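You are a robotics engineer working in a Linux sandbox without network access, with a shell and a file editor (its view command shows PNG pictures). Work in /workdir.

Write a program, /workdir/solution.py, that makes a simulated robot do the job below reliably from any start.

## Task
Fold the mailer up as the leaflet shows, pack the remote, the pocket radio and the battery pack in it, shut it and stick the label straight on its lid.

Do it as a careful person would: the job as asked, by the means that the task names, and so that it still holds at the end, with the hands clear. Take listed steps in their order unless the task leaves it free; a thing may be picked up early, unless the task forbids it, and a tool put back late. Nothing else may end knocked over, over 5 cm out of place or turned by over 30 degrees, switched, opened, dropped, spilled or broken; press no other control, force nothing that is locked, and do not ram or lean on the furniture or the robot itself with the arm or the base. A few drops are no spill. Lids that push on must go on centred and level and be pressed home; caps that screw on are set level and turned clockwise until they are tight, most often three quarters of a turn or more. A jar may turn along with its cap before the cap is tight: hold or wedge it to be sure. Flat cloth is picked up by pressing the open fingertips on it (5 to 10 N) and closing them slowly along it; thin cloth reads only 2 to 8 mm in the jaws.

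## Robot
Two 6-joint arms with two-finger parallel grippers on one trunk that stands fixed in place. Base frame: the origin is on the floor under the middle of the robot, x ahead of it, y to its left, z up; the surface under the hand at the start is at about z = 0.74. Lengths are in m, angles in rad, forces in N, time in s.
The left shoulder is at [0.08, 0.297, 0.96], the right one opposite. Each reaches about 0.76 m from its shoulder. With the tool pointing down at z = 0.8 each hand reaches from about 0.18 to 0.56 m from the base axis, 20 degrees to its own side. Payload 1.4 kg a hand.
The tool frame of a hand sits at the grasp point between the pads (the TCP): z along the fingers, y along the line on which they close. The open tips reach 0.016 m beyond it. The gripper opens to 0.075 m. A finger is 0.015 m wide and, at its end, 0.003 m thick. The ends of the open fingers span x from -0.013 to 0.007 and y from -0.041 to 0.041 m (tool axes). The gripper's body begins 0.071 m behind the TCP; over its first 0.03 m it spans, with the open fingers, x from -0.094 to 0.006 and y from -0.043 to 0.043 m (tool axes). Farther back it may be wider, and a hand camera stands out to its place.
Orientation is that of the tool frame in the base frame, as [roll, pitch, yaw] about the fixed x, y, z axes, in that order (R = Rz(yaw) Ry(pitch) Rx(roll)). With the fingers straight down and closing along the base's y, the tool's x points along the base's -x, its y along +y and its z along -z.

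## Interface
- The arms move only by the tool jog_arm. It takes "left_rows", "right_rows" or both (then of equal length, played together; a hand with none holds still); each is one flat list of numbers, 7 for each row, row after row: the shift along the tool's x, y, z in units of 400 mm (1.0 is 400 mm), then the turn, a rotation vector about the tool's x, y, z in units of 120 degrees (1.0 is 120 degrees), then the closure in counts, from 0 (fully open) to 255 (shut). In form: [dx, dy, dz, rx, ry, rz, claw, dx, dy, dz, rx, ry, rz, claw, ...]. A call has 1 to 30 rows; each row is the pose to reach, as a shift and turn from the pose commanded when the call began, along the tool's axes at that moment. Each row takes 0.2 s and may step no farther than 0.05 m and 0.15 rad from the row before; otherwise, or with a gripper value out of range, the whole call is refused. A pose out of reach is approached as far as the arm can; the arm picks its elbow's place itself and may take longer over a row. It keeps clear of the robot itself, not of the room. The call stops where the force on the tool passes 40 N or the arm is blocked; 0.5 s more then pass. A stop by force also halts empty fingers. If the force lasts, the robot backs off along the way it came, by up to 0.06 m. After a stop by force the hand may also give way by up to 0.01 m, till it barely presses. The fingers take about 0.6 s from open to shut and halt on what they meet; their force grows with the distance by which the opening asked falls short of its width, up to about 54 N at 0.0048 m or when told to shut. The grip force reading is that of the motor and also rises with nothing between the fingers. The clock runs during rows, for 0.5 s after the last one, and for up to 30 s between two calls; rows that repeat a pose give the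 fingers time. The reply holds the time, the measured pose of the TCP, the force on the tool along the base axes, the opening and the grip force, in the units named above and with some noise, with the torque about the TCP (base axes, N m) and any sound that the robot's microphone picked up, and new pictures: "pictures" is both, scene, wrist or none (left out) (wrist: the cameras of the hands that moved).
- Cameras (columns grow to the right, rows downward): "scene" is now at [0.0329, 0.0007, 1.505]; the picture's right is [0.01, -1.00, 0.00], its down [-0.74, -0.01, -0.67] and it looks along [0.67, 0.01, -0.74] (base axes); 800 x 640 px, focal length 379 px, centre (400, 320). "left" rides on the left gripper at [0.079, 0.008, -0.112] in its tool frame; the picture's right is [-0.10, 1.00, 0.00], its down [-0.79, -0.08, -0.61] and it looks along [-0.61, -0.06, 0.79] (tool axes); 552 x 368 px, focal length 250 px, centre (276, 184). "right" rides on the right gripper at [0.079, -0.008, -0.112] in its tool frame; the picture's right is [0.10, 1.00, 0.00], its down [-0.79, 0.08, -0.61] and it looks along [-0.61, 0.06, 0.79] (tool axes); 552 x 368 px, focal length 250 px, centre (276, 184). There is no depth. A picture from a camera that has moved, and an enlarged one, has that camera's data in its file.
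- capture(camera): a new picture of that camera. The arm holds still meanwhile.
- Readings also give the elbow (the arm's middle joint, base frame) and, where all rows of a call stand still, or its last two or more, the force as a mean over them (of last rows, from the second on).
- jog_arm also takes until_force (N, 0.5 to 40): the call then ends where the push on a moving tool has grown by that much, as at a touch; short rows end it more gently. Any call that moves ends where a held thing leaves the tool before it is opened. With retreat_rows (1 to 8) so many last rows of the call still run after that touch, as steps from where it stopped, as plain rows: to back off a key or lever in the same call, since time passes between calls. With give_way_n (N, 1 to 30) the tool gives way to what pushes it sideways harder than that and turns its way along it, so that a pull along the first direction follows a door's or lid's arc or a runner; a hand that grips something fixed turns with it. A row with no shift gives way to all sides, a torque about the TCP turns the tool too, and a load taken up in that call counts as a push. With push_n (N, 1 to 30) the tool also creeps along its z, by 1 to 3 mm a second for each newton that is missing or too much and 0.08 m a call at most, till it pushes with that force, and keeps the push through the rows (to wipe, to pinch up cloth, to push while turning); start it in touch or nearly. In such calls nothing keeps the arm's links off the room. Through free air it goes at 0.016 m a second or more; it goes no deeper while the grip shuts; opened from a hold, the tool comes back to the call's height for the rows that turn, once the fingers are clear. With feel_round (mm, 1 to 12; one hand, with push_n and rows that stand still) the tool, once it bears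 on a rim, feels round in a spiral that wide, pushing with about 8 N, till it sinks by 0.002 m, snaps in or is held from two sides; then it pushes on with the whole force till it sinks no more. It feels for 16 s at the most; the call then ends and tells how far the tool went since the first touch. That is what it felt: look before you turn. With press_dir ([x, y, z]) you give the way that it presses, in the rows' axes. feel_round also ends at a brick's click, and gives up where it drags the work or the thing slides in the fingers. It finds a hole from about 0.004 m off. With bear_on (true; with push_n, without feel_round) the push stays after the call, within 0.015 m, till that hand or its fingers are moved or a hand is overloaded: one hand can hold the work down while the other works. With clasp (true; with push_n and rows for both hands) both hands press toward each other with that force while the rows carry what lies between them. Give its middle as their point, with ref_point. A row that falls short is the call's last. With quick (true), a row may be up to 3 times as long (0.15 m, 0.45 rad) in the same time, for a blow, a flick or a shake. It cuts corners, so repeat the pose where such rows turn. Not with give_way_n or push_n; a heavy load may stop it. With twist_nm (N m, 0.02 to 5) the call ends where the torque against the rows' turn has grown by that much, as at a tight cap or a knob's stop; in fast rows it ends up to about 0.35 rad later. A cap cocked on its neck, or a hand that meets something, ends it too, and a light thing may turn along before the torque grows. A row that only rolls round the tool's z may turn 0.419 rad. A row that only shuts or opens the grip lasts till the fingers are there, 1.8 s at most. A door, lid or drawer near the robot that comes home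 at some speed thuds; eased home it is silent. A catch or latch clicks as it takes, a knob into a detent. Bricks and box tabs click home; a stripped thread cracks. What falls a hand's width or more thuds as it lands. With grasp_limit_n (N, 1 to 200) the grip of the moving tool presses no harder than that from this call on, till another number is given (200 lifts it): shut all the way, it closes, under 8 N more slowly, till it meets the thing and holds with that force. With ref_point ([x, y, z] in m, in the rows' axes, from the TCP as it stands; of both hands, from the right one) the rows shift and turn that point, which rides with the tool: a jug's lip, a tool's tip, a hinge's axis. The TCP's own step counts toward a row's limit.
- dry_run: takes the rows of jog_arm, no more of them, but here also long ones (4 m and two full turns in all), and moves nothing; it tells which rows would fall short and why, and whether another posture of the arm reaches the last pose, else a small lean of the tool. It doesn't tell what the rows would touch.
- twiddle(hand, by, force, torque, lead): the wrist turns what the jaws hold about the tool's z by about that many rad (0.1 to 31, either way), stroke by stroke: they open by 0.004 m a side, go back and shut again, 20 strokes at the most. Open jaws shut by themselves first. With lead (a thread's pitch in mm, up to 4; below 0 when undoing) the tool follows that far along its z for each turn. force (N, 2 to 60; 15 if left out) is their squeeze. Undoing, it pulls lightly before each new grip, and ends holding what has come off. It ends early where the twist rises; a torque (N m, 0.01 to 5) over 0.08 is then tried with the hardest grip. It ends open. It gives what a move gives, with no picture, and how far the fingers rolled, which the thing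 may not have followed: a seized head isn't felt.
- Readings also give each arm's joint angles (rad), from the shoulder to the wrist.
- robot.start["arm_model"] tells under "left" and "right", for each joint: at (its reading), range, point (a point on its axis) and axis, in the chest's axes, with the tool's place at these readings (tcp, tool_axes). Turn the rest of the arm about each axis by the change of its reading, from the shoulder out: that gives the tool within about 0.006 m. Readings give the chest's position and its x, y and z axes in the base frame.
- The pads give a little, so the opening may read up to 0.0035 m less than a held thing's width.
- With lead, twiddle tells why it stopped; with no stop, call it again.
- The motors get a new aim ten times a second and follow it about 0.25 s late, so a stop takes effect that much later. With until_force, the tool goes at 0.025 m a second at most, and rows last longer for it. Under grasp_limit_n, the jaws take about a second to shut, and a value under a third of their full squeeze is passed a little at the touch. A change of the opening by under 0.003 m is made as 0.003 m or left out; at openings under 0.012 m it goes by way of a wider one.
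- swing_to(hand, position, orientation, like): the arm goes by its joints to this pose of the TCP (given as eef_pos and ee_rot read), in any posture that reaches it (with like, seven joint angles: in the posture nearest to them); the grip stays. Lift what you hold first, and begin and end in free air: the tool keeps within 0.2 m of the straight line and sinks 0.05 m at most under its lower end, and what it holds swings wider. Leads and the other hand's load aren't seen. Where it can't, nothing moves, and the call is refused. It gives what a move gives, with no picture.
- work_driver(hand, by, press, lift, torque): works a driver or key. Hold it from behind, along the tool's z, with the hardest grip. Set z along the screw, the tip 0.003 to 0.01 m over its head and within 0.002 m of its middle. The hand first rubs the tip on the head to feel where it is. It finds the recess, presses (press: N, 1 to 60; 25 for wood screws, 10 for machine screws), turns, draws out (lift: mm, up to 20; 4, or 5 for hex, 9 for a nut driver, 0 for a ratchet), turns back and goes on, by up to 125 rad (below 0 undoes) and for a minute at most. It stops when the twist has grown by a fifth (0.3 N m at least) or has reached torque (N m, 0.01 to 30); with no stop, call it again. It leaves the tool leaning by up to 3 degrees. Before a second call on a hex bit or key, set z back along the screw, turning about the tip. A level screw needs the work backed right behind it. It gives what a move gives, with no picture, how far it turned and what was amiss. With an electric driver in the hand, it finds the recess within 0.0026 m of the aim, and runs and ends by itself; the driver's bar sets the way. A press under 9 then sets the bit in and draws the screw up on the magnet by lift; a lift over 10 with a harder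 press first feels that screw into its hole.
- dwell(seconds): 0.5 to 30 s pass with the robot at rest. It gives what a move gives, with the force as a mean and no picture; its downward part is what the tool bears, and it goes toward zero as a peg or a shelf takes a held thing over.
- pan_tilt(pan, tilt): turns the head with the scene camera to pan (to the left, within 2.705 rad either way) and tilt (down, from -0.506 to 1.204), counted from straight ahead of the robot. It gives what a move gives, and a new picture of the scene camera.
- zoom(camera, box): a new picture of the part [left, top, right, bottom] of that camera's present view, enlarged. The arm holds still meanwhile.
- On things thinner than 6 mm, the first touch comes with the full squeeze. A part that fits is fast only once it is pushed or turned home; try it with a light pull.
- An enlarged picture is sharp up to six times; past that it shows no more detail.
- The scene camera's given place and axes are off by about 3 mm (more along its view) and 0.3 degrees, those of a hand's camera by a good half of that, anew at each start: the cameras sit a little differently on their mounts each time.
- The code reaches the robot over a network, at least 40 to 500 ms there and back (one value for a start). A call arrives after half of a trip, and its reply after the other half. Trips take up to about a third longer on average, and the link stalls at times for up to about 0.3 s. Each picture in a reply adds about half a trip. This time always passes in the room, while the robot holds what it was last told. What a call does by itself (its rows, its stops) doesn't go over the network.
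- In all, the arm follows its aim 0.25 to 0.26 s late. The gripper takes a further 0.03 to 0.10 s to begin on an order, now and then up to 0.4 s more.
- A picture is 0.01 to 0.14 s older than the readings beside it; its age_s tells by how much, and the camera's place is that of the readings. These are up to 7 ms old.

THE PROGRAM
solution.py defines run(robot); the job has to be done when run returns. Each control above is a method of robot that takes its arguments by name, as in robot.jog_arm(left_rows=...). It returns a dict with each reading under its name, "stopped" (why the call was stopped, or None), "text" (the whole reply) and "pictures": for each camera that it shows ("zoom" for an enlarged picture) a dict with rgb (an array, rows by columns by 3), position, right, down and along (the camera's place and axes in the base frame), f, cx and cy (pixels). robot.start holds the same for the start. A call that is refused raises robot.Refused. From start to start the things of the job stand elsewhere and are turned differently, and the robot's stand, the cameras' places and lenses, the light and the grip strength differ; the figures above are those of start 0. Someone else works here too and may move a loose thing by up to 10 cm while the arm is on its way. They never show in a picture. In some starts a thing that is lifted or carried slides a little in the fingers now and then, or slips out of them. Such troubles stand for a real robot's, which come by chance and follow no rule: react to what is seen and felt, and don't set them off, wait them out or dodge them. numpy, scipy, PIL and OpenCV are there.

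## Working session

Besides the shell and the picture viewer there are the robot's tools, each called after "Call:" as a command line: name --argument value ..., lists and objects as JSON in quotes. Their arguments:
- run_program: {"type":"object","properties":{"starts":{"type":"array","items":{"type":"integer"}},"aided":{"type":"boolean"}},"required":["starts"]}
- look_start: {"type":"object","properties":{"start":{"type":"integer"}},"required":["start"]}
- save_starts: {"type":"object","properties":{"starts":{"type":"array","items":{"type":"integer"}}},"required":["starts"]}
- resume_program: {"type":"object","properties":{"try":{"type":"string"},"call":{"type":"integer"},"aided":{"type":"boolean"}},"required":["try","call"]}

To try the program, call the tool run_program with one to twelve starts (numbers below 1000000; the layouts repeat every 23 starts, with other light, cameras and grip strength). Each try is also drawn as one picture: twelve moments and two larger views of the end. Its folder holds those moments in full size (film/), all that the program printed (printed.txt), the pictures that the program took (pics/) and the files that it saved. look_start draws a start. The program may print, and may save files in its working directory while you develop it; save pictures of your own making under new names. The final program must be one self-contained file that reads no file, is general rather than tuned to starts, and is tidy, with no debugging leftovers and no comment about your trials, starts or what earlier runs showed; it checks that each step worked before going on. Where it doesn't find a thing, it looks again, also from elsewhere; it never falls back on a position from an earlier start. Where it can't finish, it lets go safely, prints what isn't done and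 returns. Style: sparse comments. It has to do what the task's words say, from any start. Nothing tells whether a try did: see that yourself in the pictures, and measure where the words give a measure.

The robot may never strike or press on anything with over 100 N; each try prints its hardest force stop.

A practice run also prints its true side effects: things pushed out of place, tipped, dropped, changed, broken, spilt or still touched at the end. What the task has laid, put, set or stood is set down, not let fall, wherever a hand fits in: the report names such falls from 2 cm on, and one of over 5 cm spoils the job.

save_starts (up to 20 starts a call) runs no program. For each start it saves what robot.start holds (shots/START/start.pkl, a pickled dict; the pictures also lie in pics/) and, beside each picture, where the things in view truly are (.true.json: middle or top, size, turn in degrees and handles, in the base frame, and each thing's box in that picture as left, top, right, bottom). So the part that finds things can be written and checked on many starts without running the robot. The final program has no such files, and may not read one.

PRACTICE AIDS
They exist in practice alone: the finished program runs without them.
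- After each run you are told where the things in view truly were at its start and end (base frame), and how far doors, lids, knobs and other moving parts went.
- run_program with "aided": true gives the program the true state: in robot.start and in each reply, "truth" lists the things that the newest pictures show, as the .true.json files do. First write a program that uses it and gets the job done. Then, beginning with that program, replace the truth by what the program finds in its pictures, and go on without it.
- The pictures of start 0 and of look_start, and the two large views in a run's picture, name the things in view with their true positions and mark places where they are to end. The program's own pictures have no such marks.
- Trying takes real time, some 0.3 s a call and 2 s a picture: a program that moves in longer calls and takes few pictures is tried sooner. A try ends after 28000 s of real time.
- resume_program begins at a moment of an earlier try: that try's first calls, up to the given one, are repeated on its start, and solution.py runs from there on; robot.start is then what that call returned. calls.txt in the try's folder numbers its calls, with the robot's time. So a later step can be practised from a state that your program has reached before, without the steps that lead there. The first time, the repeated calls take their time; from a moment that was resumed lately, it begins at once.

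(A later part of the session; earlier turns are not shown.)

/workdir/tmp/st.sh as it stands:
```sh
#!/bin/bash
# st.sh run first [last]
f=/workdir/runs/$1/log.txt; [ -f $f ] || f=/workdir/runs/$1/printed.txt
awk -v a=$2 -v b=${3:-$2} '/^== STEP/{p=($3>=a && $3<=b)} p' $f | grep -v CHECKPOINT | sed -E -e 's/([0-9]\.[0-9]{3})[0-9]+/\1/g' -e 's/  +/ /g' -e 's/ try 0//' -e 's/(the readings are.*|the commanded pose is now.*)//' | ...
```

View /workdir/runs/061_start24/film.png

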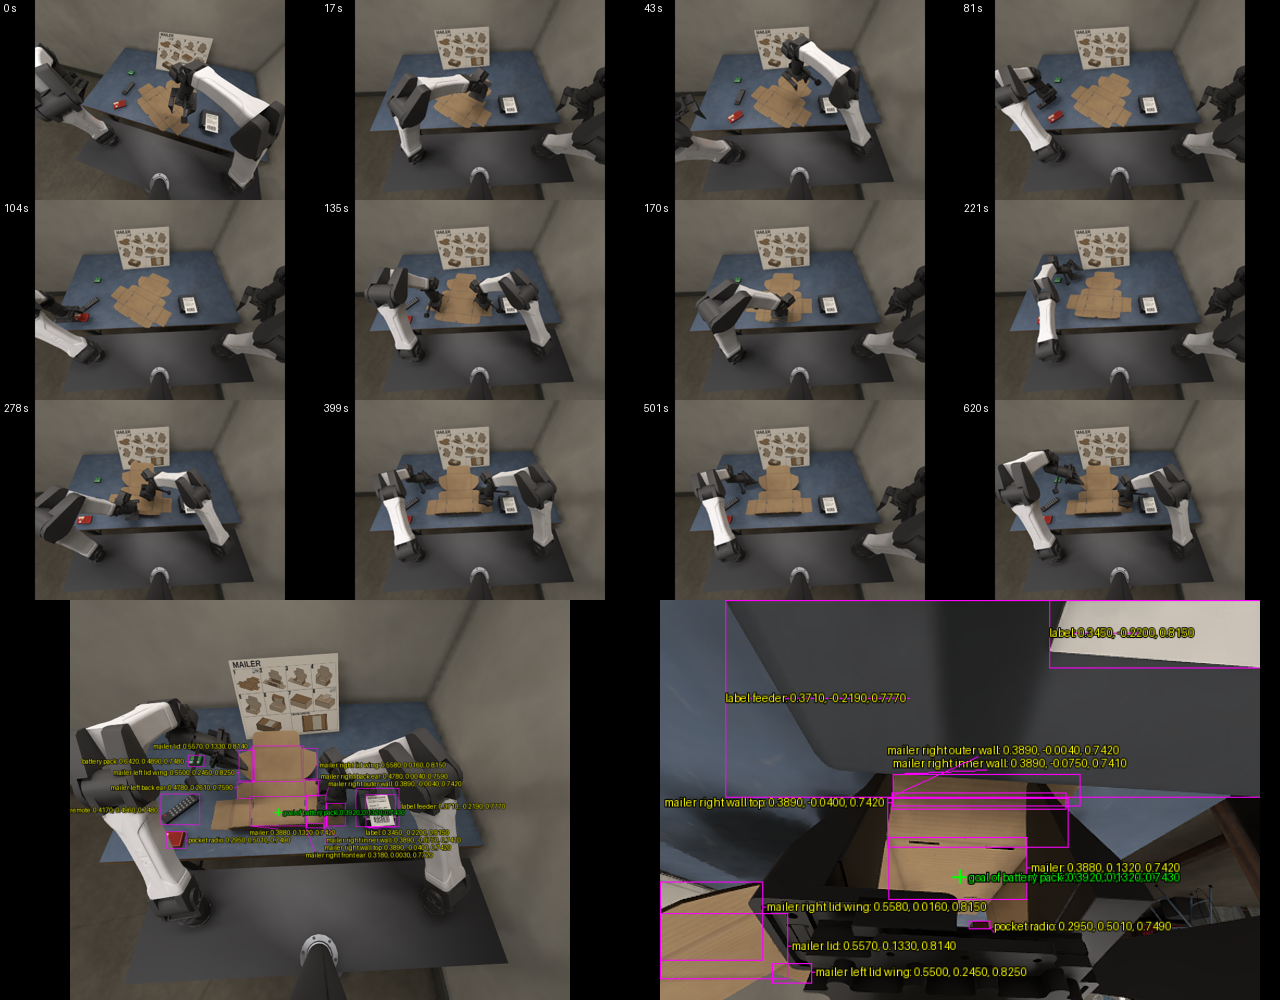

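```bash
cd /workdir && W=175 tmp/st.sh 061_start42 15 15 | grep -vE "^[0-9]+ roll" | head -70; W=220 tmp/st.sh 061_start42 18 18 | head -30
```

```text
== STEP 15 lock the left side
329 LOOK41 share 0.92 at [391 37 -90] moved [-0 -1 1] err [1 -4 0] topL:34/26 innerL:1/9 | 
332 clamped 0.002 r [19 -65 9] aim [20 -64 10] F [1 -1 1] (390 41 -90) 
334 LOOK42 share 0.91 at [392 37 -90] moved [1 0 0] err [2 -4 0] | 
 choose the side l [-25.0, 20.0] room 0 slack 0.67 flap:0@4/arm7
 ! 343 jog_arm ['stopped in row 4 (left hand): the force on the tool passed its limit at 41 N (
lock the left side: a hand met something
352 LOOK43 share 0.94 at [392 36 -90] moved [1 -1 0] err [1 -3 0] outerL:51/51 topL:53/58 innerL:14/9 | innerL=9 topL=58 fearL=87 outerL=51
355 clamped 0.002 r [21 -67 8] aim [20 -64 10] F [0 -0 0] (389 40 -89) 
357 LOOK44 share 0.93 at [391 37 -90] moved [-2 1 0] err [2 -3 -1] | 
 choose the side l [-15.0, 28.0] room 1 slack 0.56 arm:1@4/arm7
 ! 364 jog_arm ['stopped in row 5 (left hand): the force on the tool passed its limit at 41 N (
lock the left side: a hand met something
374 LOOK45 share 0.94 at [394 32 -90] moved [3 -4 -0] err [2 -4 0] outerL:52/52 topL:53/58 innerL:13/8 | topL=58 fearL=87 outerL=52
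377 clamped 0.002 r [22 -66 7] aim [20 -64 10] F [4 -4 3] (391 36 -90) bearL=88
379 LOOK46 share 0.92 at [392 33 -90] moved [-2 1 0] err [1 -3 0] | 
381 carried r [24 -68 4] aim [62 -93 -34] F [1 -1 18] (388 54 -90) 
382 LOOK47 share 0.93 at [389 50 -90] moved [-1 0 0] err [1 -4 0] | 
 choose the side l [-15.0, 28.0] room 4 slack 0.56
 ! 389 jog_arm ['stopped in row 4 (left hand): the force on the tool passed its limit at 42 N (
lock the left side: a hand met something
399 LOOK48 share 0.94 at [391 50 -90] moved [1 -0 -0] err [2 -4 -0] outerL:52/51 topL:55/59 innerL:14/9 | topL=59 fearL=87 outerL=51
402 clamped 0.002 r [21 -67 7] aim [20 -64 10] F [1 -2 1] (388 54 -90) 
404 LOOK49 share 0.92 at [389 50 -90] moved [-1 0 -0] err [1 -4 -0] | 
 choose the side l [-15.0, 28.0] room 4 slack 0.57
413 gap 0.033 0.033 1.4 l [-89 -30 5] aim [-94 -28 10] F [-2 -1 3] (388 54 -90) innerL=60
414 gap 0.026 0.027 0.1 l [-94 -29 5] aim [-98 -29 11] F [1 0 2] (388 54 -90) innerL=81 topL=86
415 gap 0.019 0.020 5.6 l [-97 -29 6] aim [-101 -29 11] F [1 1 1] (388 54 -90) innerL=94 topL=76
 ! 416 jog_arm ['stopped in row 5 (left hand): the held thing left the tool; 
418 gap 0.014 0.013 0.4 l [-101 -21 21] aim [-98 -15 24] F [1 -0 -2] (389 54 -91) innerL=107 topL=70
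 ! 419 jog_arm ['stopped in row 5 (left hand): the held thing left the tool; 
421 gap 0.009 0.010 3.2 l [-102 -26 13] aim [-106 -29 11] F [-2 -2 4] (389 55 -90) innerL=110
 ! 422 jog_arm ['heard: click, click', 'stopped in row 4 (left hand): the held thing left the tool; 
424 gap 0.009 0.009 1.2 l [-101 -27 3] aim [-113 -46 -13] F [-2 -3 14] (390 55 -90) innerL=100 topL=80
428 LOOK50 share 0.92 at [391 52 -91] moved [2 1 -0] err [1 -3 -1] back:89/nan outerL:90/90 topL:85/80 innerL:95/99 | 
== STEP 18 pack the radio
464 THING61 radio [681 421 172] true [678 426 749 -9 0] 
 choose the radio l [2.0, 0.0, 0.0, 34.0, -1.0, 0.0] room -12 slack 0.35 outerL:-12@3/body12 topL:-12@3/body12 fearL:-9@3/body12 innerL:-6@3/body12
465 THING62 radio [727 420 -5] true [678 426 749 -9 0] 
467 LOOK63 share 0.94 at [392 52 -90] moved [-0 0 0] err [1 -4 -0] | 
468 THING64 radio [681 421 172] true [678 426 749 -9 0] 
 choose the radio l [2.0, 0.0, 0.0, 34.0, -1.0, 0.0] room -12 slack 0.35 outerL:-12@3/body12 topL:-12@3/body12 fearL:-9@3/body12 innerL:-6@3/body12
469 THING65 radio [708 423 -7] true [678 426 749 -9 0] 
 ! 471 jog_arm ['stopped in row 1 (left hand): the force on the tool passed its limit at 40 N (
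pack the radio: a hand met something
476 LOOK66 share 0.94 at [392 52 -90] moved [0 0 -0] err [1 -4 -0] | 
477 THING67 radio [681 421 172] true [678 426 749 -9 0] 
 choose the radio l [2.0, 0.0, 0.0, 34.0, -1.0, 0.0] room -12 slack 0.35 outerL:-12@3/body12 topL:-12@3/body12 fearL:-9@3/body12 innerL:-6@3/body12
pack the radio: the left hand did not arrive
483 LOOK68 share 0.94 at [392 52 -90] moved [0 -0 -0] err [1 -4 -0] | 
484 THING69 radio [681 421 172] true [678 426 749 -9 0] 
 choose the radio l [2.0, 0.0, 0.0, 34.0, -1.0, 0.0] room -12 slack 0.35 outerL:-12@3/body12 topL:-12@3/body12 fearL:-9@3/body12 innerL:-6@3/body12
pack the radio: the left hand did not arrive
490 LOOK70 share 0.94 at [392 52 -90] moved [-0 0 0] err [1 -4 -0] | 
491 THING71 radio [681 421 172] true [678 426 749 -9 0] 
 choose the radio l [2.0, 0.0, 0.0, 34.0, -1.0, 0.0] room -12 slack 0.35 outerL:-12@3/body12 topL:-12@3/body12 fearL:-9@3/body12 innerL:-6@3/body12
pack the radio: the left hand did not arrive
497 LOOK72 share 0.94 at [392 52 -90] moved [-0 -0 -0] err [1 -4 -0] | 
498 THING73 radio [681 421 172] true [678 426 749 -9 0] 
 choose the radio l [2.0, 0.0, 0.0, 34.0, -1.0, 0.0] room -12 slack 0.35 outerL:-12@3/body12 topL:-12@3/body12 fearL:-9@3/body12 innerL:-6@3/body12
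pack the radio: the left hand did not arrive
504 LOOK74 share 0.94 at [392 52 -90] moved [0 -0 0] err [1 -4 -0] | 
505 THING75 radio [681 421 172] true [678 426 749 -9 0] 
 choose the radio l [2.0, 0.0, 0.0, 34.0, -1.0, 0.0] room -12 slack 0.35 outerL:-12@3/body12 topL:-12@3/body12 fearL:-9@3/body12 innerL:-6@3/body12
pack the radio: the left hand did not arrive
```

```bash
cd /workdir && W=175 tmp/st.sh 061_start35 24 26 | grep -vE "^[0-9]+ (tuck|r \[|lead)" | head -90; W=200 tmp/st.sh 061_start38 26 26 | head -30
```

```text
== STEP 24 turn the box for the label
 choose the label r [-15.0, -1.0, 30.0, 40.0] room 15 slack 0.04
== STEP 25 shut the lid
444 LOOK64 share 0.94 at [424 58 -87] moved [-1 -0 -1] err [-2 -2 -0] | 
 choose the tuck flap l [0.0, 30.0, 0.0] room 13 slack 0.36
 choose the lid r [0.0, 30.0, 0.0] room 16 slack 0.32
shut the lid: the left hand did not arrive
471 LOOK65 share 0.10 at [380 86 -91] moved [-44 28 -4] err [19 2 18] lid:70/nan flap:98/64 | flap=64
472 LOOK66 try 1 share 0.88 at [359 82 -109] moved [-65 25 -22] err [-2 -2 -0] lid:21/nan flap:65/64 | 
476 clamped 0.002 l [-52 -66 40] aim [-52 -64 40] F [1 -2 2] (362 84 -109) lid=21 flap=79
478 LOOK67 share 0.66 at [360 82 -110] moved [1 -0 -0] err [-2 -2 -1] flap:68/79 | 
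479 LOOK68 try 1 share 0.68 at [360 82 -110] moved [1 -0 -0] err [-2 -2 -1] | 
481 carried l [-55 -70 37] aim [-84 -97 1] F [-1 -3 20] (424 52 -90) 
482 LOOK69 share 0.95 at [423 50 -90] moved [-4 -0 -0] err [-1 -2 -0] | 
487 LOOK70 share 0.96 at [423 50 -90] moved [0 -0 -0] err [-2 -2 -0] | 
 choose the tuck flap l [0.0, 30.0, 0.0] room 14 slack 0.39
 choose the lid r [0.0, 30.0, 0.0] room 15 slack 0.46
 ! 500 jog_arm ['stopped in row 2 (right hand): the arm was blocked; 
shut the lid: a hand met something
509 LOOK71 share 0.95 at [412 49 -91] moved [-11 -1 -1] err [-1 -3 -1] lid:30/nan | 
 choose the tuck flap l [0.0, 30.0, 0.0] room 14 slack 0.36
 choose the lid r [0.0, 30.0, 0.0] room 15 slack 0.59
527 over l [0 -15 119] aim [-0 -16 119] F [-2 -4 0] (413 52 -90) lid=88 flap=92
530 home l [-8 -42 65] aim [-23 -62 39] F [-3 -2 12] (413 52 -90) lid=92 flap=88
534 LOOK72 share 0.96 at [412 49 -91] moved [-0 -0 0] err [-1 -2 -1] lid:90/nan flap:90/nan | 
== STEP 26 stick the label on
535 THING73 label [664 -377 127] true [668 -373 815 -53 0] 
 choose the label r [-15.0, -1.0, 30.0, 40.0] room 15 slack 0.04
536 THING74 label None true [668 -373 815 -53 0] 
542 PEEK75 shut (413 51 -90) 
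 label [[0.672, -0.371, 0.824], -50.0, 0, [0.815, 0.834]] 0.000
544 PEEK76 peeled (413 51 -90) 
 label [[0.678, -0.369, 0.87], -52.0, 45, [0.83, 0.909]] 0.000
547 PEEK77 hover (413 51 -90) 
 label [[0.445, 0.026, 0.86], -89.0, 53, [0.816, 0.905]] 0.000
 choose a place to hold the mailer l [-20.0, 25.0, 180.0, 35.0, 0.0] room 21 slack 0.99
550 hold l [20 23 68] aim [-4 1 33] F [0 2 11] (411 52 -91) 
553 PEEK78 out (411 52 -91) 
 label [[0.417, 0.023, 0.807], -90.0, 2, [0.805, 0.809]] 0.014
 ! 559 jog_arm ['stopped in row 4 (right hand): the force on the tool passed its limit at 40 N (
stick the label on: a hand met something
564 LOOK79 share 0.87 at [409 49 -91] moved [-2 0 -0] err [-2 -3 -0] | 
565 THING80 label None true [417 23 806 -90 2] 
566 THING81 label None true [417 23 806 -90 2] 
567 THING82 label None true [417 23 806 -90 2] 
569 THING83 label None true [417 23 806 -90 2] 
571 THING84 label None true [417 23 806 -90 2] 
573 THING85 label None true [417 23 806 -90 2] 
stick the label on: the label was not found
578 LOOK86 share 0.87 at [409 49 -91] moved [0 -0 -0] err [-2 -3 -0] | 
579 THING87 label None true [417 23 806 -90 2] 
580 THING88 label None true [417 23 806 -90 2] 
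581 THING89 label None true [417 23 806 -90 2] 
583 THING90 label None true [417 23 806 -90 2] 
585 THING91 label None true [417 23 806 -90 2] 
587 THING92 label None true [417 23 806 -90 2] 
stick the label on: the label was not found
592 LOOK93 share 0.87 at [409 49 -91] moved [0 -0 -0] err [-2 -3 -0] | 
593 THING94 label None true [417 23 806 -90 2] 
594 THING95 label None true [417 23 806 -90 2] 
595 THING96 label None true [417 23 806 -90 2] 
597 THING97 label None true [417 23 806 -90 2] 
599 THING98 label None true [417 23 806 -90 2] 
601 THING99 label None true [417 23 806 -90 2] 
stick the label on: the label was not found
606 LOOK100 share 0.87 at [409 49 -91] moved [0 0 -0] err [-2 -3 -0] | 
607 THING101 label None true [417 23 806 -90 2] 
608 THING102 label None true [417 23 806 -90 2] 
609 THING103 label None true [417 23 806 -90 2] 
611 THING104 label [405 8 91] true [417 23 806 -90 2] 
 choose the label r [0.0, -1.0, 50.0, 40.0] room 13 slack 0.68
612 THING105 label None true [417 23 806 -90 2] 
619 PEEK106 shut (425 55 -87) 
 label [[0.433, 0.027, 0.806], -87.0, 2, [0.804, 0.809]] 0.0
621 PEEK107 peeled (425 55 -87) 
 label [[0.433, 0.027, 0.806], -87.0, 2, [0.804, 0.809]] 0.0
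624 PEEK108 hover (425 55 -87) 
 label [[0.433, 0.027, 0.806], -87.0, 2, [0.804, 0.809]] 0.0
 choose a place to hold the mailer l [-20.0, 25.0, 180.0, 35.0, 0.0] room 14 slack 0.99
627 hold l [18 23 67] aim [-4 1 33] F [0 0 10] (425 55 -87) 
630 PEEK109 out (425 55 -87) 
 label [[0.433, 0.027, 0.806], -87.0, 2, [0.804, 0.809]] 0.014
637 PEEK110 dabbed (425 55 -87) 
 label [[0.433, 0.027, 0.806], -87.0, 2, [0.804, 0.809]] 0.0
640 PEEK111 dabbed (425 55 -87) 
 label [[0.433, 0.027, 0.806], -87.0, 2, [0.804, 0.809]] 0.0
644 PEEK112 dabbed (425 55 -87) 
 label [[0.433, 0.027, 0.806], -87.0, 2, [0.804, 0.809]] 0.051
646 LOOK113 share 0.86 at [423 52 -88] moved [14 3 4] err [-2 -3 -1] | 
647 THING114 label [430 24 93] true [433 27 806 -87 2] 
== STEP 26 stick the label on
510 THING79 label [431 -331 98] true [436 -329 815 -82 0] 
 choose the label r [0.0, -1.0, 58.0, 40.0] room 14 slack 0.30
511 THING80 label [430 -331 99] true [436 -329 815 -82 0] 
515 PEEK81 shut (425 59 -88) 
 label [[0.442, -0.327, 0.831], -81.0, 0, [0.815, 0.847]] 0.000
517 PEEK82 peeled (425 59 -88) 
 label [[0.468, -0.323, 0.906], -81.0, 66, [0.854, 0.957]] 0.000
520 PEEK83 hover (425 59 -88) 
 label [[0.457, 0.041, 0.869], -87.0, 51, [0.826, 0.911]] 0.000
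 choose a place to hold the mailer l [-20.0, 25.0, 180.0, 35.0, 0.0] room 21 slack 1.02
523 hold l [19 23 68] aim [-4 2 32] F [1 3 12] (425 59 -88) 
526 PEEK84 out (425 59 -88) 
 label [[0.43, 0.038, 0.806], -88.0, 2, [0.804, 0.808]] 0.014
533 PEEK85 dabbed (425 59 -88) 
 label [[0.43, 0.038, 0.806], -88.0, 2, [0.804, 0.808]] 0.0
 ! 535 jog_arm ['stopped in row 12 (right hand): the force on the tool passed its limit at 40 N (
stick the label on: a hand met something
540 LOOK86 share 0.95 at [421 56 -88] moved [0 -0 -0] err [-4 -2 -0] | 
541 THING87 label [421 35 92] true [430 37 806 -88 2] 
 choose the label r [0.0, -1.0, 50.0, 40.0] room 14 slack 0.76
542 THING88 label [419 29 92] true [430 37 806 -88 2] 
548 PEEK89 shut (442 60 -87) 
 label [[0.448, 0.04, 0.806], -87.0, 2, [0.804, 0.808]] 0.0
550 PEEK90 peeled (442 60 -87) 
 label [[0.448, 0.04, 0.806], -87.0, 2, [0.804, 0.808]] 0.0
553 PEEK91 hover (442 60 -87) 
 label [[0.448, 0.04, 0.806], -87.0, 2, [0.804, 0.808]] 0.0
 choose a place to hold the mailer l [-20.0, 25.0, 180.0, 35.0, 0.0] room 14 slack 1.02
556 hold l [18 24 68] aim [-3 2 32] F [2 4 12] (442 60 -87) 
```

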